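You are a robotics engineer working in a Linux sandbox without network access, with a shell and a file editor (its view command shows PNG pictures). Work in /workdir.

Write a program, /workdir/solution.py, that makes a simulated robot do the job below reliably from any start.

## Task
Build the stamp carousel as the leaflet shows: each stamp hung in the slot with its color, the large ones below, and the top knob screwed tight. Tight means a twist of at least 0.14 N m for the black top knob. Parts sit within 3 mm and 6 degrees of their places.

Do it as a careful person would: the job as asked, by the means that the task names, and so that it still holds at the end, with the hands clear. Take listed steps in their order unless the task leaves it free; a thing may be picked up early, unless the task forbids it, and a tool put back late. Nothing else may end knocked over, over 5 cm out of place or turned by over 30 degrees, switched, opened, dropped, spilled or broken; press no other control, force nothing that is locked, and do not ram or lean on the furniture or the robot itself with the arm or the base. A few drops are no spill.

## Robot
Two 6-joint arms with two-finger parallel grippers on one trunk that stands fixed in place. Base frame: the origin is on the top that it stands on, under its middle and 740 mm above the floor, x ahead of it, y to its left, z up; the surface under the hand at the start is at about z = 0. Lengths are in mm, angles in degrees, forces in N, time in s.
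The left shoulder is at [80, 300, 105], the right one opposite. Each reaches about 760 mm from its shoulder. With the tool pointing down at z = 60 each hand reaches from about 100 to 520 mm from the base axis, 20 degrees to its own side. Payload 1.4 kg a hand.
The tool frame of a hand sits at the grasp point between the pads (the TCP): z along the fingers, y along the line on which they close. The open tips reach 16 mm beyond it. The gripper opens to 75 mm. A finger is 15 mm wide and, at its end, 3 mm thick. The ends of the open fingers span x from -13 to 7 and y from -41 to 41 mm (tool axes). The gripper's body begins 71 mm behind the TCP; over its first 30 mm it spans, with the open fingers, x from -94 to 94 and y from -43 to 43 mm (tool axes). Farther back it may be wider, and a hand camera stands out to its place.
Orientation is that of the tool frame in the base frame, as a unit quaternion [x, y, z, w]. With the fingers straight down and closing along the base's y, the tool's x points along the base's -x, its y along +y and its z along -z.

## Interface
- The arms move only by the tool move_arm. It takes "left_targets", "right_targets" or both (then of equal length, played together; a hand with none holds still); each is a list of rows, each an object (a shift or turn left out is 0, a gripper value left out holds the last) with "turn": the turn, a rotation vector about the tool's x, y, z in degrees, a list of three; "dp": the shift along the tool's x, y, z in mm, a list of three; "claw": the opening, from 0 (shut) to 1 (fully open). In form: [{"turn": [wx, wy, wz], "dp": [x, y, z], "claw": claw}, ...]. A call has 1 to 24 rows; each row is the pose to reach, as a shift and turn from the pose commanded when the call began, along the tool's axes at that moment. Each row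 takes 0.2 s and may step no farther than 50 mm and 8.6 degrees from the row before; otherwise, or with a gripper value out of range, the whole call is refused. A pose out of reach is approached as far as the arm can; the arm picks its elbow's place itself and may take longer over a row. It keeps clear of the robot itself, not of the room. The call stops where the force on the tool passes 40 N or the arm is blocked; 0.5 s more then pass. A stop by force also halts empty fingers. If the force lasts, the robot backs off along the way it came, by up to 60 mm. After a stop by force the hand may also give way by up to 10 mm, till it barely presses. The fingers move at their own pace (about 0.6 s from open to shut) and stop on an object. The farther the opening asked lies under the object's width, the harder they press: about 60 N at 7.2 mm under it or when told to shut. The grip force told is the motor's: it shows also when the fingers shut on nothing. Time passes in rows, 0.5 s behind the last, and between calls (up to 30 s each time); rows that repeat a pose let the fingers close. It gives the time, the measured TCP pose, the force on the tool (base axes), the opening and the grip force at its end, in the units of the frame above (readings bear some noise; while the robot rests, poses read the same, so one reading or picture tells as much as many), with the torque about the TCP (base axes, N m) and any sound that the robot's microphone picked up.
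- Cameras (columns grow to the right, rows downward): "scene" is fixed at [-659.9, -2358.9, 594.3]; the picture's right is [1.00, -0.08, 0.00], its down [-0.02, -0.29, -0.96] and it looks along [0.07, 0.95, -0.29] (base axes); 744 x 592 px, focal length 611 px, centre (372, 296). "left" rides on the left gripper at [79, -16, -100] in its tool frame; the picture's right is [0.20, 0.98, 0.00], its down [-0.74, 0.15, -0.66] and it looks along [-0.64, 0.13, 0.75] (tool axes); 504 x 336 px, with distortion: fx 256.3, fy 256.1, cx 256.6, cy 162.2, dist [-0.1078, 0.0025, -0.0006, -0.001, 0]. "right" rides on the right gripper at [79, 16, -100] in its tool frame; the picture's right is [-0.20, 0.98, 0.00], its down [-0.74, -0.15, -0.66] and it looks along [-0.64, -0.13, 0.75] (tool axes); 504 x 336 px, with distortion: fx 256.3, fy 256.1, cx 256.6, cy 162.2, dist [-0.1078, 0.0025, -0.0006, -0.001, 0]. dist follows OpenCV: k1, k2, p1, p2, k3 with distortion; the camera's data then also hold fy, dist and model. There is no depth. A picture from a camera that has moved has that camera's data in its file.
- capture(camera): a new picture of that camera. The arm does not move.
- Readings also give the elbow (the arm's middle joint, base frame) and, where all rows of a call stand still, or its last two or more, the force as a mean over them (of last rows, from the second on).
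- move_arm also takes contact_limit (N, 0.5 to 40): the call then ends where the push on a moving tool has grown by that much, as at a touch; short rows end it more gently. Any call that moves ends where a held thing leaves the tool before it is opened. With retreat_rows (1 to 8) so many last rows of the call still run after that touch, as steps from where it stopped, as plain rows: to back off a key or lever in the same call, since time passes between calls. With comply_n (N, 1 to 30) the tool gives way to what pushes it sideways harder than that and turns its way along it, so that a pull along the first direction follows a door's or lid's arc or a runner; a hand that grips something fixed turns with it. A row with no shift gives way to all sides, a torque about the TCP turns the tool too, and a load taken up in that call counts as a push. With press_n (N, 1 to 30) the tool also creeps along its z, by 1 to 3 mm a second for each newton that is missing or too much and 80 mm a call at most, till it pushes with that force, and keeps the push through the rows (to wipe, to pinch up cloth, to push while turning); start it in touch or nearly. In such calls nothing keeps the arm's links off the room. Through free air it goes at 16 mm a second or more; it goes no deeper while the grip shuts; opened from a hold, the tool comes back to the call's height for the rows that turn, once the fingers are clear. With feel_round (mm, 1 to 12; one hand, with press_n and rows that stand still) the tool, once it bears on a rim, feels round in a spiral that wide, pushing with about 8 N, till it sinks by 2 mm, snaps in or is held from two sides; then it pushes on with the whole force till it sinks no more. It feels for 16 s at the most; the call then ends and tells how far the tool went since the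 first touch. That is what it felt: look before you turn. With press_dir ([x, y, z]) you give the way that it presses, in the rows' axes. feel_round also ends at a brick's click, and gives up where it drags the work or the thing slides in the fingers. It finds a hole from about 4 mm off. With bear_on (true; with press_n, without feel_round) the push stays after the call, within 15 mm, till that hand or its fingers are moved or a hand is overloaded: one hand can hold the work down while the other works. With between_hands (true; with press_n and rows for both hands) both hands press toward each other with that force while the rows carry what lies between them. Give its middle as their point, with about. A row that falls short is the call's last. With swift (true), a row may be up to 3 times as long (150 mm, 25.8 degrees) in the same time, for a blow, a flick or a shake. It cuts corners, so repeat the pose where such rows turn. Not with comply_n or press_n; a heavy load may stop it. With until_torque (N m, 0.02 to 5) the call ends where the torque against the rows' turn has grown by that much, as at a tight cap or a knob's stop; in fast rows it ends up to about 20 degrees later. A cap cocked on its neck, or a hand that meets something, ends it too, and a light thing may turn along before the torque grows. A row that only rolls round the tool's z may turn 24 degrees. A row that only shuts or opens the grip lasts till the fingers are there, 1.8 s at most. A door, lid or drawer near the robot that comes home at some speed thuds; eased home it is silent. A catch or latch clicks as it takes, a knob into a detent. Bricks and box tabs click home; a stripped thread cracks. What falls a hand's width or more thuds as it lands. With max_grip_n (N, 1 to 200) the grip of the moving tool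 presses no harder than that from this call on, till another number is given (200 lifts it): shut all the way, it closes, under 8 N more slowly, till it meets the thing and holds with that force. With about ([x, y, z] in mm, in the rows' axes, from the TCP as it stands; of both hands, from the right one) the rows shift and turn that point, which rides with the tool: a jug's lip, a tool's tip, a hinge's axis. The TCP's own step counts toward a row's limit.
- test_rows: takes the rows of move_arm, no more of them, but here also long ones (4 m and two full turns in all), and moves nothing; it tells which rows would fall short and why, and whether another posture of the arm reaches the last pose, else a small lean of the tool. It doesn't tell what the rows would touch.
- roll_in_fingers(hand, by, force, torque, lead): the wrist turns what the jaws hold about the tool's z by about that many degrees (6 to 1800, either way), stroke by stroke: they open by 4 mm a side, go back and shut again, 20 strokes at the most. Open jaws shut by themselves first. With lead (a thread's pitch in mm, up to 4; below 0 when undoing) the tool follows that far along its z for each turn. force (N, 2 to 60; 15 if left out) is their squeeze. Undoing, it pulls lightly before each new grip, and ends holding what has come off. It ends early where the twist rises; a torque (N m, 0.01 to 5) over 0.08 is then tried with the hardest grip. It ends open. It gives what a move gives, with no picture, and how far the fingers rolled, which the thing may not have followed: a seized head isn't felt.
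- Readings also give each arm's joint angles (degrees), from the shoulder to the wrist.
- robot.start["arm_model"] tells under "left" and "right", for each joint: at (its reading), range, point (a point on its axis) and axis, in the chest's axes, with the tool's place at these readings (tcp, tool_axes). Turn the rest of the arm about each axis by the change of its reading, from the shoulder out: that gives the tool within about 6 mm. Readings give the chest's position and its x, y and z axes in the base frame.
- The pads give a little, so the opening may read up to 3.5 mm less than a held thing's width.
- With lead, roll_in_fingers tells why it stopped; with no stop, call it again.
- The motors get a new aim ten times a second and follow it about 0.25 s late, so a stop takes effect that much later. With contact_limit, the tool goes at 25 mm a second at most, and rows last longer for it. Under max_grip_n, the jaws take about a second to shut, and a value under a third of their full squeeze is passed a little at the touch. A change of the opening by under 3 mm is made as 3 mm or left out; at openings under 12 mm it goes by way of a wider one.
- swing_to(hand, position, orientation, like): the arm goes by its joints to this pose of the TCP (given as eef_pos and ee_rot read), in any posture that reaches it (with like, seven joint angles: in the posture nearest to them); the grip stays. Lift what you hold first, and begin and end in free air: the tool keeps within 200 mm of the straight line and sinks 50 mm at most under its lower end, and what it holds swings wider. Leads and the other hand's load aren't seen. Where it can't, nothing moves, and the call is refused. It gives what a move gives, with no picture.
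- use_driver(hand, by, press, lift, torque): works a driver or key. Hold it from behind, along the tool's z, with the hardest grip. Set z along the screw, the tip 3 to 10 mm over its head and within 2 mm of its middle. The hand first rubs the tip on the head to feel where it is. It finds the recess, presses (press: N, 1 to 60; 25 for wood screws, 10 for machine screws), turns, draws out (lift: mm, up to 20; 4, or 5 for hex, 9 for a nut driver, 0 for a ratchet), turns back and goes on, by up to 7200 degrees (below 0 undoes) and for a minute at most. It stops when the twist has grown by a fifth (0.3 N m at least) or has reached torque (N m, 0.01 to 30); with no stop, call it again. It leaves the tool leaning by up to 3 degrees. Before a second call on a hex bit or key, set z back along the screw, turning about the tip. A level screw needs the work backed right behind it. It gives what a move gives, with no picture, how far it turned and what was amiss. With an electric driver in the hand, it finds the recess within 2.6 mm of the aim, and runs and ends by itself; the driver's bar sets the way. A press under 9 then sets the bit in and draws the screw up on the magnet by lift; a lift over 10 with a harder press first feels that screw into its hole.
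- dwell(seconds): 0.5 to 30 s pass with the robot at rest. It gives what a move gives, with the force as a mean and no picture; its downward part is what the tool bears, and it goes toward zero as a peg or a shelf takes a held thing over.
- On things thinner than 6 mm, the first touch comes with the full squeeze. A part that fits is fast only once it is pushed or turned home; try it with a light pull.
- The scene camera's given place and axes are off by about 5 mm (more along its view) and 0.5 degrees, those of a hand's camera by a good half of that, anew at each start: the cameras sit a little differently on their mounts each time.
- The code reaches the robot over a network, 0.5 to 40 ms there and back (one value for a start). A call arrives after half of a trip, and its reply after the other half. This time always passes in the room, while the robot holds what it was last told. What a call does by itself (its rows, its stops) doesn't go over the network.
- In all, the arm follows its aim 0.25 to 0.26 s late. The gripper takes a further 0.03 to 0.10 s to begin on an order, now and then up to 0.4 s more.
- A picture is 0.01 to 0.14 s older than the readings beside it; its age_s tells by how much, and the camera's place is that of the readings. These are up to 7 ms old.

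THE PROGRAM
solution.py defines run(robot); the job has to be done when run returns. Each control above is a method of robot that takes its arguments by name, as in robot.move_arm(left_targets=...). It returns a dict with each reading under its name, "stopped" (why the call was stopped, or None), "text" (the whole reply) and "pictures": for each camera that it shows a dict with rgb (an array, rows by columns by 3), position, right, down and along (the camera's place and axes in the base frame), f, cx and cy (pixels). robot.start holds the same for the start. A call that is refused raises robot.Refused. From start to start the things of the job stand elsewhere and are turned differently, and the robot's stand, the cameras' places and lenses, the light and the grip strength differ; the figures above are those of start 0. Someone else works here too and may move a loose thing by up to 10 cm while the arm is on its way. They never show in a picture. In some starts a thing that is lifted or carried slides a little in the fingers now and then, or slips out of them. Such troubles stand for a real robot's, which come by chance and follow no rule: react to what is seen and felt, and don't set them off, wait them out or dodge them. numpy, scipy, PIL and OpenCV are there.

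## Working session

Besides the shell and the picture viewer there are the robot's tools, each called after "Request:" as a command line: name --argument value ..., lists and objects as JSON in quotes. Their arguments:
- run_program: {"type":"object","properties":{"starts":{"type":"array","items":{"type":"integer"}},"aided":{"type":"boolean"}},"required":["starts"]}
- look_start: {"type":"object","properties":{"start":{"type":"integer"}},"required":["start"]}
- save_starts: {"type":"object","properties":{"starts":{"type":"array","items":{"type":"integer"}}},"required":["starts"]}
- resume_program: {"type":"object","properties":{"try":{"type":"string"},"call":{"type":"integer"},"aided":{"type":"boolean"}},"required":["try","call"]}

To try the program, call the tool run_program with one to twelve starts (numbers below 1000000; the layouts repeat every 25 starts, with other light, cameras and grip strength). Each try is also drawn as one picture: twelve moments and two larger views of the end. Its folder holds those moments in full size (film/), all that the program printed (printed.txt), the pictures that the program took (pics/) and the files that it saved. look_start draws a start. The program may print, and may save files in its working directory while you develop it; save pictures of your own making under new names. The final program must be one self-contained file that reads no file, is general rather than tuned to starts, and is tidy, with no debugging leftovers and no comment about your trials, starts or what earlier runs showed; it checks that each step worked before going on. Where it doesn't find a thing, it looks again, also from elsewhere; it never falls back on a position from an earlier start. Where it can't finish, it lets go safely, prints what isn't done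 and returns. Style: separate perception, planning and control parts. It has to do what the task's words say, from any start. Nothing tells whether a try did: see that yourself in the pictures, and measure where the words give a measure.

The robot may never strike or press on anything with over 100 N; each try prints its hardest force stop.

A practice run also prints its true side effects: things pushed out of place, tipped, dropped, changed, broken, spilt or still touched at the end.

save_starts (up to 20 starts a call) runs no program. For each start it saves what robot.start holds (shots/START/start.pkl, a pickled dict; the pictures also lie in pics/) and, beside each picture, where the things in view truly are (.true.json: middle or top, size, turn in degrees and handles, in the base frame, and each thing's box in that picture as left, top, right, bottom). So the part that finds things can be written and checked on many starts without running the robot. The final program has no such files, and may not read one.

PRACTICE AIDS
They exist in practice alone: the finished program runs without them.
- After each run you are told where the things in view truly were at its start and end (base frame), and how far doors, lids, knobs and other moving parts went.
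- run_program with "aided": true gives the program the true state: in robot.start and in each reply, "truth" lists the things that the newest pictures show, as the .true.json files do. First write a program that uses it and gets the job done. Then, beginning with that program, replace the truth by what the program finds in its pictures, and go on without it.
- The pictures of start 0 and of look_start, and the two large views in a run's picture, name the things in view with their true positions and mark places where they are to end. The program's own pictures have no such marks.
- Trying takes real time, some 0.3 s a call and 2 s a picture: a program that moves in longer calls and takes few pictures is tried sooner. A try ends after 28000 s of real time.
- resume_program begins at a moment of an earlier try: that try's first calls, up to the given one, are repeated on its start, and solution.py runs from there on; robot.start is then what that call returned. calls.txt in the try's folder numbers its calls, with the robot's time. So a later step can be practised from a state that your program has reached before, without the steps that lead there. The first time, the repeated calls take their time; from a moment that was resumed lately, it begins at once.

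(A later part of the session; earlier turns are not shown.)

```bash
cd /workdir; cat src/f_*.py
```

```text
# ======================================================================================
# Perception: searching pictures for parts and reading their colors
# ======================================================================================

def table_grid(x, y, step):
    """Points (rows x columns x 3) on the table between these bounds."""
    return np.stack(np.meshgrid(np.arange(*x, step), np.arange(*y, step), [0.0], indexing="ij"), -1)[:, :, 0]


def peaks(grid, merit, apart, least):
    """The grid's points where the merit is the highest within so many steps, best first."""
    merit = merit.astype(np.float32)
    top = (merit >= cv2.dilate(merit, np.ones((2 * apart + 1,) * 2))) & (merit > least)
    return grid[top][np.argsort(-merit[top])]


def disc_sums(values, weights, radius):
    """Over a disc around each cell: the weighted sum, the weights' sum and the area."""
    disc = cv2.getStructuringElement(cv2.MORPH_ELLIPSE, (2 * int(radius) + 1,) * 2).astype(np.float32)
    return np.array([cv2.filter2D(np.float32(cells), -1, disc, borderType=cv2.BORDER_CONSTANT)
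                     for cells in (values * weights, weights)] + [np.full(values.shape, disc.sum())])


def find_wheel(view, kind, grid):
    """The best fit of a wheel anywhere on the table, even if the camera's place is known badly."""
    radius, slots = WHEELS[kind]
    cells = radius / (grid[1, 0, 0] - grid[0, 0, 0])
    pixels, distance = view.locate(grid)
    shade, shown = np.log(view.sample(pixels)[..., 2] + 10), view.shows(pixels) & (distance < 750)
    disc = disc_sums(shade, shown, cells)
    rim = disc_sums(shade, shown, 1.25 * cells) - disc
    contrast = disc[0] / np.maximum(disc[1], 1) - rim[0] / np.maximum(rim[1], 1)
    angles, fits = np.arange(0, 360, 2.5), []
    for spot in peaks(grid, contrast * (disc[1] > 0.55 * disc[2]) * (rim[1] > 0.4 * rim[2]), int(cells), 0.22)[:2]:
        pixels = view.locate(spot + direction(angles) * [[[radius - DOT_INSET]], [[radius - 12]]])[0]
        shade, shown = view.sample(pixels).min(-1), view.shows(pixels)
        wave = np.sum(shown * (np.median(shade) - shade) * np.exp(1j * slots * angles * RAD))
        pose = inverse(view.pose) @ standing(*spot, np.angle(wave, deg=True) / slots)
        fits.append(fit_shape(view, SHAPES[kind], pose, (15, 15, 25, 4, 4, 6), (9, 7, 5, 3, 2, 1.5)))
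    return max((fit for fit in fits if fit.support > 0.8 and fit.samples > 120), key=lambda fit: fit.support,
               default=None)


def blob_spots(views, grid, height, radius):
    """Places over which the pictures show a patch unlike what lies this far around it, best first."""
    total, weight = np.zeros((2,) + grid.shape[:2])
    for view in views:
        pixels, distance = view.locate(grid + height * UP)
        near = view.shows(pixels, border=8) & (distance < 700)
        pixels, distance = pixels[near], distance[near]
        stretch = np.sqrt(1 + np.sum(((pixels - view.centre) / view.focal) ** 2, 1))
        around = pixels + circle(radius, count=8)[:, None, :2] * (view.focal[0] * stretch / distance)[:, None]
        soft = cv2.GaussianBlur(np.log(view.rgb + 10), (0, 0), 0.075 * radius)
        contrast = np.sort(np.linalg.norm(view.sample(around, soft) - view.sample(pixels, soft), axis=-1), 0)[2]
        trust = np.minimum(1, (400 / distance) ** 2)
        total[near] += trust * contrast / (contrast + 0.4)
        weight[near] += trust
    return peaks(grid, cv2.GaussianBlur(total / (weight + 0.5), (0, 0), 0.06 * radius), int(radius / 4), 0.12)


def align(views, shape, poses, reach):
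    """Of these poses, each shifted over the table by up to reach, the one that best meets edges."""
    shifts = box(*[np.linspace(-reach, reach, int(reach) + 1)] * 2, [0])
    total, weight = np.zeros((2, len(poses), len(shifts)))
    for view in views:
        back = inverse(view.pose)
        for number, pose in enumerate(poses):
            line = outline(view, shape, back @ pose, spacing=3)
            if len(line.points) > 10:
                middle = apply(back @ pose, line.points).mean(0)
                pixels = line.pixels + (view.project(middle + shifts @ back[:3, :3].T) - view.project(middle))[:, None]
                step = np.clip(500 / middle[2], 1.2, 3) * line.normals
                contrast = np.linalg.norm(view.sample(pixels + step) - view.sample(pixels - step), axis=-1)
                shown = view.shows(pixels)
                total[number] += np.sum(shown * contrast / (contrast + 25), 1)
                weight[number] += shown.sum(1)
    number, best = np.unravel_index(np.argmax(total / (weight + 10)), total.shape)
    return shifted(poses[number], shifts[best])


def trial(views, kind, spot, rest=np.eye(4)):
    """How well (0 to 1) the pictures agree on a part of this kind near the spot, and its pose."""
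    shape = SHAPES[kind]
    pose = align(views, shape, [standing(*spot) @ rest], 30 if kind == "foot" else 14)
    if kind in STAMPS:
        pose = align(views, shape, pose @ standing(0, 0, 0, np.arange(0, 180, 15)), 4)
    fits = [fit_shape(view, shape, inverse(view.pose) @ pose, (1.5, 1.5, 1, 0.3, 0.3, 5), (3, 2, 1.5))
            for view in views]
    weights = np.minimum([fit.samples for fit in fits], 70)
    return weights @ [fit.support for fit in fits] / (weights.sum() + 8), pose


def sight_quality(view, cameras, points, border=22):
    """How well (0 to 1) each camera pose shows each point, with the lens and mask of this view."""
    local = apply(inverse(cameras), points)
    distance = np.linalg.norm(local, axis=-1)
    steep = (cameras[:, None, 2, 3] - points[:, 2]) / distance
    shown = view.shows(view.project(local), border) & (local[..., 2] > 20)
    return shown * np.minimum(1, (420 / distance) ** 2) * np.clip(steep / 0.6, 0, 1)


def patch_color(view, points, least=0.99):
    """The median color at points of the base frame; NaN if too few of them are shown."""
    pixels = view.locate(points)[0]
    shown = view.shows(pixels)
    return np.median(view.sample(pixels[shown]), 0) if shown.mean() >= least else np.full(3, np.nan)


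def handle_color(view, kind, pose):
    radius, bottom = STAMPS[kind][2:]
    return patch_color(view, apply(pose, box(*[(-0.4 * radius, 0, 0.4 * radius)] * 2, (bottom + 5, bottom + 10))))


def dot_colors(view, kind, pose):
    """The colors of a wheel's dots, free of the cast that the white between them has."""
    radius, slots = WHEELS[kind]
    patch = circle(3.5, PLATE_TOP, 8, (radius - DOT_INSET, 0))
    colors = np.array([patch_color(view, apply(pose @ turn, patch))
                       for turn in standing(0, 0, 0, np.arange(2 * slots) * 180 / slots)])
    whites = colors[1::2][np.isfinite(colors[1::2, 0])]
    return colors[::2] * 220 / (np.median(whites, 0) if len(whites) else np.nan)


def color_distances(colors, names):
    """How unlike each color is to each named one, whatever the brightness; 0 where none was seen."""
    both = np.vstack([colors, [COLORS[name] for name in names]])
    chroma = both - both.mean(1, keepdims=True)
    tints = chroma / (np.linalg.norm(chroma, axis=1) + 0.15 * both.max(1) + 3)[:, None]
    return np.nan_to_num(np.linalg.norm(tints[:len(colors), None] - tints[len(colors):], axis=2))


def median_color(colors):
    colors = np.reshape(colors, (-1, 3))
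    colors = colors[np.isfinite(colors[:, 0])]
    return np.median(colors, 0) if len(colors) else np.full(3, np.nan)


def name_colors(colors, palette):
    """A different name of the palette for each color."""
    return [palette[index] for index in linear_sum_assignment(color_distances(colors, palette) ** 2)[1]]


def label_evidence(view, kind, pose):
    """Above 0 if the picture shows the white label on the block's -y side or bare wood on its +y side."""
    half_length, half_width = STAMPS[kind][:2]
    local = inverse(view.pose) @ pose
    eye = inverse(local)[:3, 3]
    size = abs(unit(eye)[1]) * 10 * view.focal[0] / np.linalg.norm(eye)
    view = view.without([apply(local, SHAPES[kind].solids[-1].points)], 0)
    face = box(np.linspace(-0.75, 0.75, 9) * half_length, [np.sign(eye[1]) * half_width], (6, 8.5, 11))
    pixels = view.project(apply(local, face))
    shown = view.shows(pixels)
    if shown.mean() < 0.6:
        return 0.0
    red, _, blue = view.sample(pixels[shown]).mean(0) + 1
    return -np.sign(eye[1]) * np.clip(blue / red - 0.56, -0.15, 0.15) * np.clip(size - 1.2, 0, 8) ** 1.5


# ======================================================================================
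# Perception: what is known of the parts, kept up to date with every picture
# ======================================================================================

class Part:
    """A part of the kit. label is the evidence that a stamp's label is on its -y side."""

    def __init__(self, kind, place):
        self.kind, self.shape, self.place = kind, SHAPES[kind], place
        self.color, self.dots, self.label = None, None, 0.0
        self.fitted, self.tight, self.lost, self.abandoned = kind == "foot", False, False, False
        self.inspected = self.reseated = 0

    def __str__(self):
        return self.kind.replace(" ", f" {self.color} ") if self.color else self.kind

    @property
    def pose(self):
        return self.place.pose

    @property
    def centre(self):
        return apply(self.pose, [self.shape.middle * UP])[0]

    @property
    def hulls(self):
        pose = self.pose
        return [apply(pose, points) for points in self.shape.bulk]

    @property
    def resting(self):
        return isinstance(self.place, Place) and not self.lost

    def note_label(self, evidence):
        """Adds evidence, and turns the stamp's frame round if the label is on the other side."""
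        self.label += evidence
        if self.label < 0:
            self.label, half_turn = -self.label, standing(0, 0, 0, 180)
            if isinstance(self.place, Place):
                self.place.rest = self.place.rest @ half_turn
            else:
                self.place.offset = self.place.offset @ half_turn


class Scene:
    """The parts that were found. Its pose is that of the post, on which the carousel is built."""

    TABLE = (-30, 620)

    def __init__(self):
        self.map, self.parts = Map(), []

    def all_of(self, kind):
        return [part for part in self.parts if part.kind == kind]

    def one(self, kind):
        return next(iter(self.all_of(kind)), None)

    def held_by(self, arm):
        return next((part for part in self.parts if getattr(part.place, "base", None) is arm), None)

    def missing(self):
        return [kind for kind, count in COUNTS.items() if len(self.all_of(kind)) < count]

    @property
    def pose(self):
        return standing(*self.one("foot").pose[:2, 3])

    def wheel_for(self, stamp):
        return next(self.one(wheel) for wheel in CARRIES if CARRIES[wheel] == stamp.kind)

    def seat_of(self, stamp, out=0.0, up=0.0):
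        """The pose of a stamp in the slot of its color."""
        wheel = self.wheel_for(stamp)
        return wheel.pose @ slot_pose(wheel.kind, wheel.dots.index(stamp.color) * 360 / len(wheel.dots), out, up)

    def settle(self, part):
        """Notes where a part that leaves the fingers will come to rest."""
        pose = part.pose
        on_post = inverse(self.pose) @ pose
        if part.kind in SEATS and np.linalg.norm(on_post[:2, 3]) < 8 and pose[2, 3] < POST_TOP + 3:
            height = np.clip(pose[2, 3], SEATS["knob"], KNOB_START) if part.kind == "knob" else SEATS[part.kind]
            part.place = Attached(self, standing(0, 0, height, yaw_of(on_post)))
        elif part.kind in STAMPS and self.wheel_for(part).fitted and gap(self.seat_of(part), pose)[0] < 20:
            part.place = Attached(self.wheel_for(part), inverse(self.wheel_for(part).pose) @ self.seat_of(part))
        else:
            part.place, part.lost = Place(pose), pose[2, 3] > 5

    def unblocked(self, view, pose, middle, ignore=()):
        """The view without the parts that may hide one at this pose."""
        camera, hulls = view.pose, []
        reach = np.linalg.norm(pose[:2, 3] - camera[:2, 3])
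        height = apply(pose, [middle * UP])[0, 2]
        for part in self.parts:
            if part not in ignore and not part.lost:
                nearer = np.linalg.norm(part.pose[:2, 3] - camera[:2, 3]) < reach - 5
                hulls += [hull for hull in part.hulls
                          if hull[:, 2].min() > height - 1.5 or (nearer and hull[:, 2].max() > pose[2, 3] + 6)]
        return view.without([apply(inverse(camera), hull) for hull in hulls])

    def view_of(self, view, part):
        return self.unblocked(view, part.pose, part.shape.middle, [part])

    @staticmethod
    def best_views(views, point, count):
        merits = np.array([sight_quality(view, view.pose[None], point[None], 12)[0, 0]
                           / np.linalg.norm(view.pose[:3, 3] - point) for view in views])
        return [views[index] for index in np.argsort(-merits)[:count] if merits[index] > 3e-4]

    def sight(self, view, part, slack=3.0):
        """Fits a resting part near its place in one picture, and keeps a good fit for the map."""
        pose = inverse(view.pose) @ part.pose
        middle = apply(pose, [part.shape.middle * UP])[0]
        if not 30 < middle[2] < 700 or np.any(abs(view.project(middle) - view.centre) > 0.6 * view.size):
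            return None
        view = self.view_of(view, part)
        wide = np.clip(slack * view.focal[0] / middle[2], 3, 10)
        fit = fit_shape(view, part.shape, pose, (slack, slack, 1.2, 0.6, 0.6, 5), (wide, 0.7 * wide, 3, 2, 1.5))
        if fit.samples < 25:
            return None
        if fit.support > 0.66:
            self.map.sightings.append(Sighting(view, fit, part.place))
            if part.kind in STAMPS:
                part.note_label(label_evidence(view, part.kind, view.pose @ fit.pose))
        return fit

    def find_wheels(self, views):
        """Wheels show their whole pose in one picture, so the arms are first calibrated on them."""
        grid = table_grid(self.TABLE, (-750, 1100), 5)
        for view, kind in itertools.product(views, WHEELS):
            fit = find_wheel(view, kind, grid)
            if fit and all(wheel.resting and wheel.dots is None for wheel in self.all_of(kind)):
                if not self.one(kind):
                    self.parts.append(Part(kind, Place(view.pose @ fit.pose)))
                wheel = self.one(kind)
                turn = yaw_of(wheel.pose) - yaw_of(view.pose @ fit.pose)
                pose = fit.pose @ standing(0, 0, 0, turn - wrap(turn, 360 / WHEELS[kind][1]))
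                fit = fit_shape(view, wheel.shape, pose, (15, 15, 25, 4, 4, 6), (2, 1.5))
                self.map.sightings.append(Sighting(view, fit, wheel.place))
        self.map.adjust((300, 100, 30, 10, 3, 3))

    def is_taken(self, point, ignore=None, room=6.0):
        return any(np.linalg.norm(point[:2] - part.pose[:2, 3]) < part.shape.radius + room
                   for part in self.parts if part.resting and part is not ignore)

    def candidates(self, views, kind, grid, count, ignore=None):
        """Scores and poses of the likeliest places of such a part that no other part explains."""
        middle = SHAPES[kind].middle
        spots = blob_spots(views, grid, middle, 75 if kind == "foot" else 20)
        found = []
        for spot in itertools.islice((spot for spot in spots if not self.is_taken(spot, ignore)), count):
            best = [self.unblocked(view, standing(*spot), middle, [ignore])
                    for view in self.best_views(views, spot + middle * UP, 3)]
            if best:
                found.append((*trial(best, kind, spot), kind))
        return found

    def discover(self, views, kinds, stretch, least):
        """Adds the missing parts of these kinds that can be found on this stretch of the table.
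        Returns the other places at which one may be, the likeliest first."""
        views = [view for view in views if self.map.knows(view.model)]
        grid = table_grid(self.TABLE, stretch, 3)
        count = 8 + sum(COUNTS[kind] - len(self.all_of(kind)) for kind in kinds)
        found = [one for kind in kinds if kind in self.missing() for one in self.candidates(views, kind, grid, count)]
        found, new = sorted(found, key=lambda one: -one[0]), []
        for score, pose, kind in found:
            if score > least and kind in self.missing() and not self.is_taken(pose[:3, 3]):
                new.append(Part(kind, Place(pose)))
                self.parts.append(new[-1])
        for view, part in itertools.product(views, new):
            self.sight(view, part, 4)
        self.map.adjust((10, 3))
        return [pose[:3, 3] for score, pose, kind in found if kind in self.missing() and not self.is_taken(pose[:3, 3])]

    def read_colors(self, views):
        for kind in STAMPS:
            colors = [median_color([handle_color(self.view_of(view, stamp), kind, stamp.pose)
                                    for view in self.best_views(views, stamp.centre, 5)]) for stamp in self.all_of(kind)]
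            for stamp, name in zip(self.all_of(kind), name_colors(colors, PALETTES[kind])):
                stamp.color = name
        for kind in WHEELS:
            wheel = self.one(kind)
            colors = np.array([dot_colors(self.view_of(view, wheel), kind, wheel.pose)
                               for view in self.best_views(views, wheel.centre, 7)])
            wheel.dots = name_colors([median_color(dot) for dot in np.swapaxes(colors, 0, 1)], PALETTES[kind])

    def review(self, view, skip=None):
        """Checks the resting parts against a new picture, and follows those that were moved."""
        fits = {part: self.sight(view, part) for part in self.parts if part.resting and part is not skip}
        self.map.adjust()
        for part, fit in fits.items():
            if fit and fit.support < 0.42 and fit.samples > 40 and (part.color or part.kind not in STAMPS):
                self.refind([view], part, 125, 0.7)

    @staticmethod
    def by_dots(view, wheel, pose):
        """The wheel's pose, turned by whole slots so that the dots' colors are in their places."""
        slots = len(wheel.dots)
        distances = color_distances(dot_colors(view, wheel.kind, pose), wheel.dots)
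        shift = np.argmin([np.trace(np.roll(distances, -shift, 0)) + 1.2 * (shift > 0) for shift in range(slots)])
        return pose @ standing(0, 0, 0, shift * 360 / slots)

    def refind(self, views, part, reach, least):
        """Looks for a part up to reach from where it was; tells whether it was found."""
        x, y = part.pose[:2, 3]
        if part.kind in WHEELS:
            grid = table_grid((x - reach - 110, x + reach + 110), (y - reach - 110, y + reach + 110), 5)
            fits = [(view, find_wheel(view, part.kind, grid)) for view in views]
            found = [(fit.support, self.by_dots(view, part, view.pose @ fit.pose)) for view, fit in fits if fit]
        else:
            grid = table_grid((x - reach, x + reach), (y - reach, y + reach), 3)
            found = [one[:2] for one in self.candidates(views, part.kind, grid, int(reach / 20), part)]
        for score, pose in sorted(found, key=lambda one: -one[0]):
            if part.color:
                color = median_color([handle_color(view, part.kind, pose) for view in views])
                score *= color_distances([color], [part.color])[0, 0] < 0.3
                turn = wrap(yaw_of(pose) - yaw_of(part.pose))
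                pose = pose @ standing(0, 0, 0, 180 * (abs(turn) > 90))
            if score > least:
                part.place, part.lost, part.label = Place(pose), False, 0.0
                for view in views:
                    self.sight(view, part)
                self.map.adjust()
                return True
        return False

    def measure(self, view, part):
        """The pose of a resting part as this picture shows it, if it is near its place."""
        fit = self.sight(view, part, 4)
        if fit and fit.support > 0.55:
            pose = view.pose @ fit.pose
            return min((pose, pose @ standing(0, 0, 0, 180)), key=lambda pose: gap(pose, part.pose)[1])
        return None

    def measure_held(self, view, part, shape=None):
        """Corrects how the part sits in the fingers; tells whether the picture shows it there.
        It can slide and pitch between the jaws, but hardly move across them."""
        hold, back = part.place.offset, inverse(view.model.mount)
        tool = inverse(hold)
        pivot = standing(0, 0, (tool @ [0, 0, 7, 1])[2], heading(tool[:3, 1]) - 90)
        slips = [(0, 0), (8, 0), (-8, 0), (0, -5), (16, -2), (-16, -2)]
        starts = [hold @ pivot @ frame(rot(1, pitch), slide * UP) @ inverse(pivot) for pitch, slide in slips]
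        best = best_fit((fit_shape(view, shape or part.shape, back @ start, (2, 0.8, 2, 1, 4, 4), (9, 6, 4, 3, 2, 1.5),
                                   back @ hold, pivot) for start in starts), 0.8)
        if best.merit < 0.5:
            return False
        part.place.offset = inverse(back) @ best.pose
        if part.kind in STAMPS:
            part.note_label(label_evidence(view, part.kind, view.pose @ best.pose))
        return True

    def measure_wheel(self, view, wheel):
        """Corrects the pose of a wheel on the post; tells whether the picture shows it there."""
        view, back = self.view_of(view, wheel), inverse(view.pose)
        level = self.pose @ standing(0, 0, SEATS[wheel.kind], yaw_of(wheel.pose))
        best = best_fit((fit_shape(view, wheel.shape, back @ level @ standing(0, 0, 0, turn), (2, 2, 1.5, 1, 1, 8),
                                   (8, 5, 3, 2, 1.5), back @ level) for turn in (0, 7, -7, 14, -14, 21, -21, 28)), 0.8)
        if best.merit < 0.62 or best.samples < 50:
            return False
        wheel.place.offset = inverse(self.pose) @ self.by_dots(view, wheel, view.pose @ best.pose)
        return True

    def measure_hung(self, view, stamp):
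        """How far a stamp hangs from its seat, as a share of what is good enough, if the picture shows it."""
        wheel, seat = self.wheel_for(stamp), self.seat_of(stamp)
        view = self.unblocked(view, seat, stamp.shape.middle, [stamp, wheel])
        fit = fit_shape(view, hung_shape(wheel.kind), inverse(view.pose) @ seat, (1, 3, 0.4, 1, 1, 6), (8, 5, 3, 2, 1.5))
        if fit.support < 0.5:
            return None
        stamp.place = Attached(wheel, inverse(wheel.pose) @ view.pose @ fit.pose)
        miss = to_twist(inverse(seat) @ stamp.pose)
        return max(-miss[1] / 1.8, abs(miss[5]) / 4, 0.01)

    def measure_threaded(self, view, part):
        """Corrects the pose of a part on the post; tells whether the picture shows it at its place."""
        fit = fit_shape(self.view_of(view, part), part.shape, inverse(view.pose) @ part.pose, (1, 1, 4, 1, 1, 3),
                        (8, 5, 3, 2, 1.5))
        x, y, z = (inverse(self.pose) @ view.pose @ fit.pose)[:3, 3]
        seated = fit.support > 0.5 and -3 < z - SEATS[part.kind] < (10.5 if part.kind == "knob" else 3)
        if seated:
            part.place.offset = standing(x, y, z)
        return seated
```

```bash
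cd /workdir; cat src/g_*.py; sed -n 1,200p src/h_*.py
```

```text
# ======================================================================================
# Planning: free space, routes and places to look from
# ======================================================================================

def column(points):
    """The upright cylinder (x, y, radius, bottom, top) around the points."""
    centre = (points.min(0) + points.max(0)) / 2
    return np.r_[centre[:2], np.linalg.norm(points[:, :2] - centre[:2], axis=1).max(),
                 points[:, 2].min(), points[:, 2].max()]


def balls(points, radius):
    return np.concatenate([points, np.broadcast_to(radius, points.shape[:-1])[..., None]], -1)


def hand_balls(hand, opening):
    """The fingers, gripper and camera as balls (x, y, z, radius) in the tool's frame."""
    pieces = [balls(box(np.linspace(-83, -3, 6), np.linspace(-40, 40, 6), [-73]), 12),
              balls(box((-69, -44, -19), (-26, 0, 26), [-102]), 27),
              balls(np.array([[22, 0, -116], [42, -5, -116], [62, -10, -116]]) * [1, SIDES[hand], 1], 14),
              balls(np.array([[87, -17 * SIDES[hand], -110]]), 27)]
    for z in (14.5, 9, 2, -7, -18, -31, -45, -54):
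        back, radius = np.interp(z, FINGER[:, 0], FINGER[:, 1]), np.interp(z, FINGER[:, 0], FINGER[:, 2]) / 2
        x = np.linspace(back + radius, FINGER_EDGE - radius, int((FINGER_EDGE - back) / (6 + radius)) + 1)
        pieces.append(balls(box(x, np.array([-1, 1]) * (opening / 2 + radius), [z]), radius))
    return np.concatenate(pieces)


def arm_balls(points):
    """Balls along the arm from the middle of the upper arm to the wrist."""
    shares = np.array([[3, 3, 0, 0], [1.5, 4.5, 0, 0], [0, 6, 0, 0], [0, 5, 1, 0], [0, 4, 2, 0], [0, 3, 3, 0],
                       [0, 2, 4, 0], [0, 1, 5, 0], [0, 0, 6, 0], [0, 0, 3, 3], [0, 0, 0, 6]]) / 6
    return balls(shares @ points, 46)


def own_room(joints, spheres):
    """The room between the hand and its own arm's base and upper arm."""
    points, tools = links(joints)
    centres = apply(tools, spheres[:, :3])
    room = []
    for start, end, radius in ((np.zeros(3), SHOULDER * UP, 56), (points[:, None, 0], points[:, None, 1], 19)):
        share = np.clip(np.sum((centres - start) * (end - start), -1) / np.sum((end - start) ** 2, -1), 0, 1)
        room.append(np.linalg.norm(centres - start - share[..., None] * (end - start), axis=-1) - spheres[:, 3] - radius)
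    return np.min(room, (0, 2))


@dataclass
class Bench:
    """The bounds of the work: its sides, the leaflets that lean back from a line in front and end
    on the left, and the edge beyond which other work lies flat on the table to the right."""
    sides: tuple
    front: float = 540.0
    leaflets_end: float = np.inf
    other_work: float = -np.inf

    def room(self, x, y, z):
        ahead = np.maximum(0.88 * (self.front + 0.5 * z - x), y - self.leaflets_end)
        beside = np.minimum(y - self.sides[0], self.sides[1] - y)
        return np.minimum(np.minimum(ahead, beside), np.maximum(y - self.other_work, z - 32))


class Space:
    """What an arm has to keep clear of: upright columns, the bench's bounds and a floor."""

    FAR, TIP_GRACE = 30.0, 11.0

    def __init__(self, model, columns, bench, floor=0.0):
        self.model, self.bench, self.floor = model, bench, floor
        self.columns = np.array(columns, np.float32)

    def around(self, spheres):
        """The clearance, up to FAR, of each set of balls in a stack."""
        x, y, z, radius = np.moveaxis(spheres.astype(np.float32), -1, 0)
        free = np.minimum((self.bench.room(x, y, z) - radius).min(-1), self.FAR)
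        low = np.stack([(axis - radius).min(-1) for axis in (x, y, z)], -1)[:, None] - self.FAR
        high = np.stack([(axis + radius).max(-1) for axis in (x, y, z)], -1)[:, None] + self.FAR
        cx, cy, size, bottom, top = self.columns.T
        close = np.all((low < np.c_[cx + size, cy + size, top]) & (high > np.c_[cx - size, cy - size, bottom]), -1)
        for index in np.flatnonzero(close.any(0)):
            near = close[:, index]
            beside = np.hypot(x[near] - cx[index], y[near] - cy[index]) - size[index]
            beyond = np.maximum(bottom[index] - z[near], z[near] - top[index])
            distance = np.hypot(np.maximum(beside, 0), np.maximum(beyond, 0))
            distance += np.minimum(np.maximum(beside, beyond), 0) - radius[near]
            free[near] = np.minimum(free[near], distance.min(-1))
        return free

    def rooms(self, joints, opening, load=None):
        """For each setting of the joints: the room around the arm and the points that it carries,
        and their height. The fingertips count as higher than they are, as they have to reach down."""
        free, height = np.full((2, len(joints)), -99.0)
        local = hand_balls(self.model.hand, opening)
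        valid = np.flatnonzero(joint_room(joints) > 0.5)
        for some in np.split(valid, np.arange(500, len(valid), 500)) if len(valid) else ():
            points, tools = self.model.links(joints[some])
            hand = balls(apply(tools, local[:, :3]), local[:, 3])
            height[some] = np.min(hand[..., 2] - local[:, 3] + self.TIP_GRACE * (local[:, 2] > -10), -1)
            free[some] = np.min([self.around(hand), self.around(arm_balls(points)), own_room(joints[some], local)], 0)
            if load is not None:
                carried = apply(tools, load)
                height[some] = np.minimum(height[some], carried[..., 2].min(-1))
                free[some] = np.minimum(free[some], self.around(balls(carried, 0)))
        return free, height

    def clearance(self, joints, opening):
        free, height = self.rooms(joints, opening)
        return np.minimum(free, height - self.floor)

    def costs(self, tools, opening):
        """For each sequence of tool poses: how awkward it is, and infinity where it is not possible."""
        joints = self.model.joints(tools)
        room = joint_ease(joints).min(-1)
        free = np.zeros(room.shape)
        free[room > 3] = self.clearance(joints[room > 3].reshape(-1, 6), opening).reshape(-1, tools.shape[-3]).min(1)
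        costs = 2 * np.clip(1 - room / 15, 0, 1) ** 2 + 4 * np.clip(1 - free / 14, 0, 1) ** 2
        costs += np.sum((abs(joints[..., 4:]).max(-2) / [80, 160]) ** 2, -1)
        return np.where(free > 3, costs, np.inf)


def joint_ease(joints):
    """The joints' room to their limits, where a stretched elbow counts as a limit too."""
    return np.minimum(joint_room(joints), np.nan_to_num(0.6 * (joints[..., 2] - FOREARM_BEND - 5), nan=-90))


def joint_line(start, goal):
    return np.linspace(start, goal, int(abs(goal - start) @ JOINT_LEVERS / 22) + 2)


def find_route(space, start, goal, opening, load=None, margin=22.0):
    """A clear path of the joints, or None. Trees grow from both ends, mostly upward, until they meet."""
    tightest, lowest = space.rooms(np.array([start, goal]), opening, load)
    places = links(np.array([start, goal]))[1][:, :3, 3]

    def farthest(a, b):
        """How far the line from a to b is clear. Near the ends, room and height need only grow."""
        line = joint_line(a, b)[1:]
        away = np.linalg.norm(links(line)[1][:, None, :3, 3] - places, axis=2)
        free, height = space.rooms(line, opening, load)
        clear = ((free >= np.minimum(margin, (tightest - 1.5 + 0.15 * away).min(1)))
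                 & (height >= np.minimum(space.floor + margin, (lowest - 3 + 0.2 * away).min(1))))
        return b if clear.all() else line[clear.argmin() - 2] if clear.argmin() > 1 else None

    def grow(branches, target):
        branch = min(branches, key=lambda branch: np.linalg.norm((branch[-1] - target) * JOINT_LEVERS))
        tip = farthest(branch[-1], target)
        if tip is not None:
            branches.append(branch + [tip])
        return tip

    def shortened(stops):
        stops = [a + (b - a) * share for a, b in zip(stops, stops[1:]) for share in (0, 0.33, 0.67)] + [goal]
        path, at = [start], 0
        while at < len(stops) - 1:
            at = next((to for to in range(len(stops) - 1, at, -1) if farthest(stops[at], stops[to]) is stops[to]), at + 1)
            path.extend(joint_line(path[-1], stops[at])[1:])
        return np.array(path[1:])

    chance, trees = np.random.default_rng(0), ([[start]], [[goal]])
    if farthest(start, goal) is goal:
        return joint_line(start, goal)[1:]
    for attempt in range(200):
        side = attempt % 2
        target = trees[side][chance.integers(len(trees[side]))][-1] + chance.uniform(8, 40) * chance.normal(
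            [0, -0.7, -0.2, -0.3, 0, 0], [0.6, 0.6, 0.7, 0.6, 0.3, 0.4])
        tip = grow(trees[side], np.clip(target, JOINT_LOW + 4, JOINT_HIGH - 4))
        if tip is not None and grow(trees[1 - side], tip) is tip:
            return shortened(trees[0][-1] + trees[1][-1][-2::-1])
    return None


def high_lookouts():
    """Settings of the joints that hold the hand above the tallest thing of the kit."""
    raised = solve_joints(np.array([tool_pose((reach, 0, 265), 0, tilt)
                                    for reach, tilt in ((230, 29), (310, 29), (390, 33), (470, 47))]))
    turns = [(swivel, 0, 0, 0, sway, roll) for swivel in range(-90, 91, 15) for sway in (-25, 0, 25)
             for roll in (-110, -60, 0, 60, 110)]
    return (raised[:, None] + np.array(turns)).reshape(-1, 6)


def choose_lookouts(space, view, points, need, most):
    """Lookouts that together show each point as often as is needed, and the need that is left."""
    settings = high_lookouts()
    settings = settings[space.clearance(settings, SHUT) > 22]
    quality = sight_quality(view, space.model.camera(settings), points)
    chosen = []
    while len(chosen) < most and len(settings):
        gains = np.minimum(quality, need).sum(1)
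        best = gains.argmax()
        if gains[best] < 0.015 * len(points):
            break
        chosen.append(settings[best])
        need = np.maximum(need - quality[best], 0)
        quality[abs(settings - settings[best]).max(1) < 28] = 0
    return sorted(chosen, key=lambda joints: (joints[5], joints[0])), need


# ======================================================================================
# Planning: which hand takes which part, how, and where it takes it
# ======================================================================================

class Trouble(Exception):
    """A step did not work; the caller may try again."""


@dataclass
class Grip:
    """How a kind of part is held. The point pad of the tool meets its axis at that height, or higher
    if the fingertips would come under floor. Then its width, the squeeze (N) and its weight (kg)."""
    pad: tuple
    height: float
    floor: float
    width: float
    force: float
    weight: float

    @property
    def opening(self):
        return self.width + 21

    @property
    def narrow_opening(self):
        return self.width + 13

    @property
    def grasps(self):
        """The tool in the part's frame, for each of the headings and tilts."""
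        tools = tool_pose(np.zeros(3), HEADINGS[:, None], TILTS) @ frame(position=np.negative(self.pad))
        lowest = apply(tools, finger_hulls(0)[0])[..., 2].min(-1)
        return shifted(tools, np.maximum(self.height, self.floor + 1.5 - lowest)[..., None] * UP)


GRIPS = {"large stamp": Grip((1, 0, 9), 55, 44.6, 21.6, 20, 0.015),
         "small stamp": Grip((1, 0, 9), 49, 38.6, 17.6, 20, 0.01),
         "long sleeve": Grip((0, 0, 6), 54, 0, 20.5, 25, 0.015),
         "short sleeve": Grip((0, 0, 6), 32, 0, 20.5, 25, 0.01),
         "large wheel": Grip((0, 0, 7), 22, PLATE_TOP, 22, 40, 0.07),
         "small wheel": Grip((0, 0, 7), 22, PLATE_TOP, 22, 40, 0.05),
         "collar": Grip((3, 0, 13), 5, 0, 25.2, 25, 0.037),
         "knob": Grip((0, 0, 1), 21, 0, 28.3, 40, 0.02)}
HEADINGS = np.arange(0, 360, 10.0)
TILTS = np.array([-45, -30, -15, 0, 12, 25, 33, 40, 46, 52, 60.0])
HANDY_TILTS = np.where((TILTS >= 0) & (TILTS < 45), ((TILTS - 25) / 18) ** 2, np.inf)
# Straight ways up from the table: their slant, their rise and their cost.
WAYS = ((0, 74, 0), (-0.6, 74, 0.6), (0.6, 74, 0.6), (-1.3, 74, 1.3), (0.6, 32, 2), (-0.6, 32, 2), (1.8, 24, 2.5))
ROUTE_FLOOR, POST_HOVER, SLOT_HOVER, SLOT_MOUTH, TURN_STEP = 64.0, POST_TOP + 14, (56, 40), 37.0, 15
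CAROUSEL_RADIUS = 96.0
FINISHED = [turned("", (88, 40), (88, 107)).points, turned("", (71, 120), (71, 182)).points]


def lifted(tools, slant, rise):
    """The tools risen, and moved along the gap between their jaws by slant for each mm of that."""
    along = unit(np.cross(tools[..., :3, 1], UP))
    return shifted(tools, np.asarray(rise)[..., None] * (UP + slant * along))


def neck_play(wheel):
    """How far a stamp is raised in its slot for the plate to be in the middle of its neck."""
    return (STAMPS[CARRIES[wheel]][3] - 21 - PLATE_TOP) / 2


def parked(hand):
    return np.array([20.0 * SIDES[hand], -38, 100, 80, 0, 0])


@dataclass
class Step:
    """One thing to do with a part: to "take" it, to bring it to the "table", the "post" or its "slot",
    or to "turn" the wheel by it. pose is where it is or is to go, way one of WAYS."""
    cost: float
    action: str = ""
    hand: str = ""
    part: Part = None
    grasp: np.ndarray = None
    pose: np.ndarray = None
    way: int = 0
    angle: float = 0.0


def cheapest(steps):
    return min(steps, key=lambda step: step.cost, default=Step(np.inf))


def least(costs):
    return np.unravel_index(np.argmin(costs), costs.shape)


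@dataclass
class Hold:
    """The ways in which a hand can take a part; or how it holds it, turned to each heading."""
    hand: str
    part: Part
    grasps: np.ndarray
    costs: np.ndarray
    ways: np.ndarray = None

    def step(self, later, action, **where):
        """The first step of the best way, given what each grasp will cost later on."""
        index = least(self.costs + later)
        cost = (self.costs + later)[index]
        if self.ways is None:
            return Step(cost, action, self.hand, self.part, self.grasps[0, 0], **where)
        return Step(cost, "take", self.hand, self.part, self.grasps[index], self.part.pose, self.ways[index])


class Planner:
    """Chooses steps by their costs, which grow as a pose gets cramped or awkward."""

    SWITCH, TURN, RELAY = 0.4, 1.5, 4.5

    def __init__(self, scene, arms):
        self.scene, self.arms = scene, arms
        self.first_spread = [arm.pose[1, 3] for arm in arms.values()]
        self.shunned, self.last = [], (None, None)

    @property
    def hands(self):
        return [hand for hand, arm in self.arms.items() if self.scene.map.knows(arm.model)]

    @property
    def bench(self):
        if not self.scene.one("foot"):
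            spread = self.first_spread + [part.pose[1, 3] for part in self.scene.parts]
            return Bench((min(spread) - 140, max(spread) + 140))
        x, y = self.scene.pose[:2, 3]
        return Bench((y - 900, y + 635), x + 210, y + 265, y - 378)

    def space(self, hand, ignore=(), more=(), floor=0.0, other_joints=None):
        """The room of a hand among the parts, the robot's own pieces and more hulls."""
        other = next(arm for arm in self.arms.values() if arm.hand != hand)
        points, tool = other.model.links(parked(other.hand) if other_joints is None else other_joints)
        body = np.vstack([arm_balls(points), balls(apply(tool, [[-44, 0, -90], [-10, 0, -20], [87, 0, -110]]), 60)])
        columns = [(x, y, radius, z - radius, z + radius) for x, y, z, radius in body]
        columns += [(*arm.model.base[:2, 3], 42, 0, 140) for arm in self.arms.values()] + [(-50, 0, 60, 0, 1500)]
        hulls = [hull for part in self.scene.parts if part not in ignore and not part.lost for hull in part.hulls]
        return Space(self.arms[hand].model, columns + [column(hull) for hull in [*hulls, *more]], self.bench, floor)

    def shun(self):
        """Makes the pose that a hand last went to costly, so that the next try is a different one."""
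        self.shunned.append(self.last)

    def penalties(self, hand, tools):
        added = np.zeros(tools.shape[:-2])
        for pose in (pose for which, pose in self.shunned if which == hand):
            near = np.linalg.norm(tools[..., :2, 3] - pose[:2, 3], axis=-1) < 70
            added += 1.5 * near * (np.sum(tools[..., :3, :3] * pose[:3, :3], (-1, -2)) > 1 + 2 * np.cos(22 * RAD))
        return added

    def table_costs(self, hand, part, pose, grasps, built=False):
        """The cost of each grasp for taking a part at this pose or leaving it there, and the number
        of its way up. With built, the carousel counts as finished."""
        space = self.space(hand, [part], [apply(self.scene.pose, hull) for hull in FINISHED] * built)
        opening, tools = GRIPS[part.kind].opening, pose @ grasps
        below = space.costs(tools[..., None, :, :], opening)
        load = apply(pose, part.shape.cloud)
        room = min(8, space.around(balls(load[None], 0))[0] - 1)
        costs, ways = np.full(below.shape, np.inf), np.zeros(below.shape, int)
        for number, (slant, rise, extra) in enumerate(WAYS):
            open_ = costs > below + extra + 0.3
            start = tools[open_][:, None]
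            poses = lifted(start, slant, rise * np.array([0.3, 0.65, 1]))
            cost = np.maximum(below[open_], space.costs(poses, opening)) + extra
            carried = load + (poses - start)[..., None, :3, 3]
            cost[space.around(balls(carried.reshape(len(cost), 3 * len(load), 3), 0)) < room] = np.inf
            ways[open_] = np.where(cost < costs[open_], number, ways[open_])
            costs[open_] = np.minimum(cost, costs[open_])
        return costs + self.penalties(hand, tools) + 4 * np.maximum(tools[..., 2, 0], 0) ** 2, ways

    def post_costs(self, hand, part, grasps):
        """The cost of each grasp for putting a part on the post, and the height at which to let go."""
        seat = SEATS[part.kind]
        heights = np.linspace(POST_HOVER, seat, int((POST_HOVER - seat) / 14) + 2)
        tools = (self.scene.pose @ standing(0, 0, heights))[:, None, None] @ grasps
        costs = np.maximum.accumulate(self.space(hand, [part]).costs(tools[..., None, :, :], GRIPS[part.kind].opening))
        costs += np.where((heights < POST_TOP - 40) | (heights == seat), (heights - seat) / 9, np.inf)[:, None, None]
        lowest, costs = heights[costs.argmin(0)], costs.min(0) + self.penalties(hand, tools[0])
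        if part.kind == "knob":
            costs = np.max([np.roll(costs, shift, 0) for shift in range(7)], 0)
        return costs, lowest

    def slot_costs(self, hand, wheel, angle, grasps):
        """The cost of each grasp for hanging a stamp in the slot that points to this heading,
        and whether the stamp itself has room to come in there."""
        kind, slots = wheel.kind, len(wheel.dots)
        shape, turned = SHAPES[CARRIES[kind]], self.scene.pose @ standing(0, 0, SEATS[kind], angle)
        hulls = [apply(turned @ slot_pose(kind, slot * 360 / slots), hull)
                 for slot in (-2, -1, 1, 2) for hull in shape.bulk[::3]]
        hulls += [apply(turned, wheel.shape.bulk[0]), apply(turned, wheel.shape.bulk[1] - 13 * UP)]
        own = [part for part in self.scene.all_of(CARRIES[kind]) if not part.resting]
        space = self.space(hand, [wheel, *own], hulls)
        way = turned @ slot_pose(kind, 0, *np.transpose([SLOT_HOVER, (SLOT_MOUTH, neck_play(kind)), (0, 0), (0, 28)]))
        tools = way @ grasps[..., None, :, :]
        costs = space.costs(tools, GRIPS[CARRIES[kind]].narrow_opening) + self.penalties(hand, tools[..., 2, :, :])
        costs += self.sight_costs(tools[..., 2, :, :] @ space.model.mount, apply(way[2], [shape.middle * UP])[0])
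        passage = np.concatenate([way[:2], turned @ slot_pose(kind, 0, np.array([24, 12]), neck_play(kind))])
```

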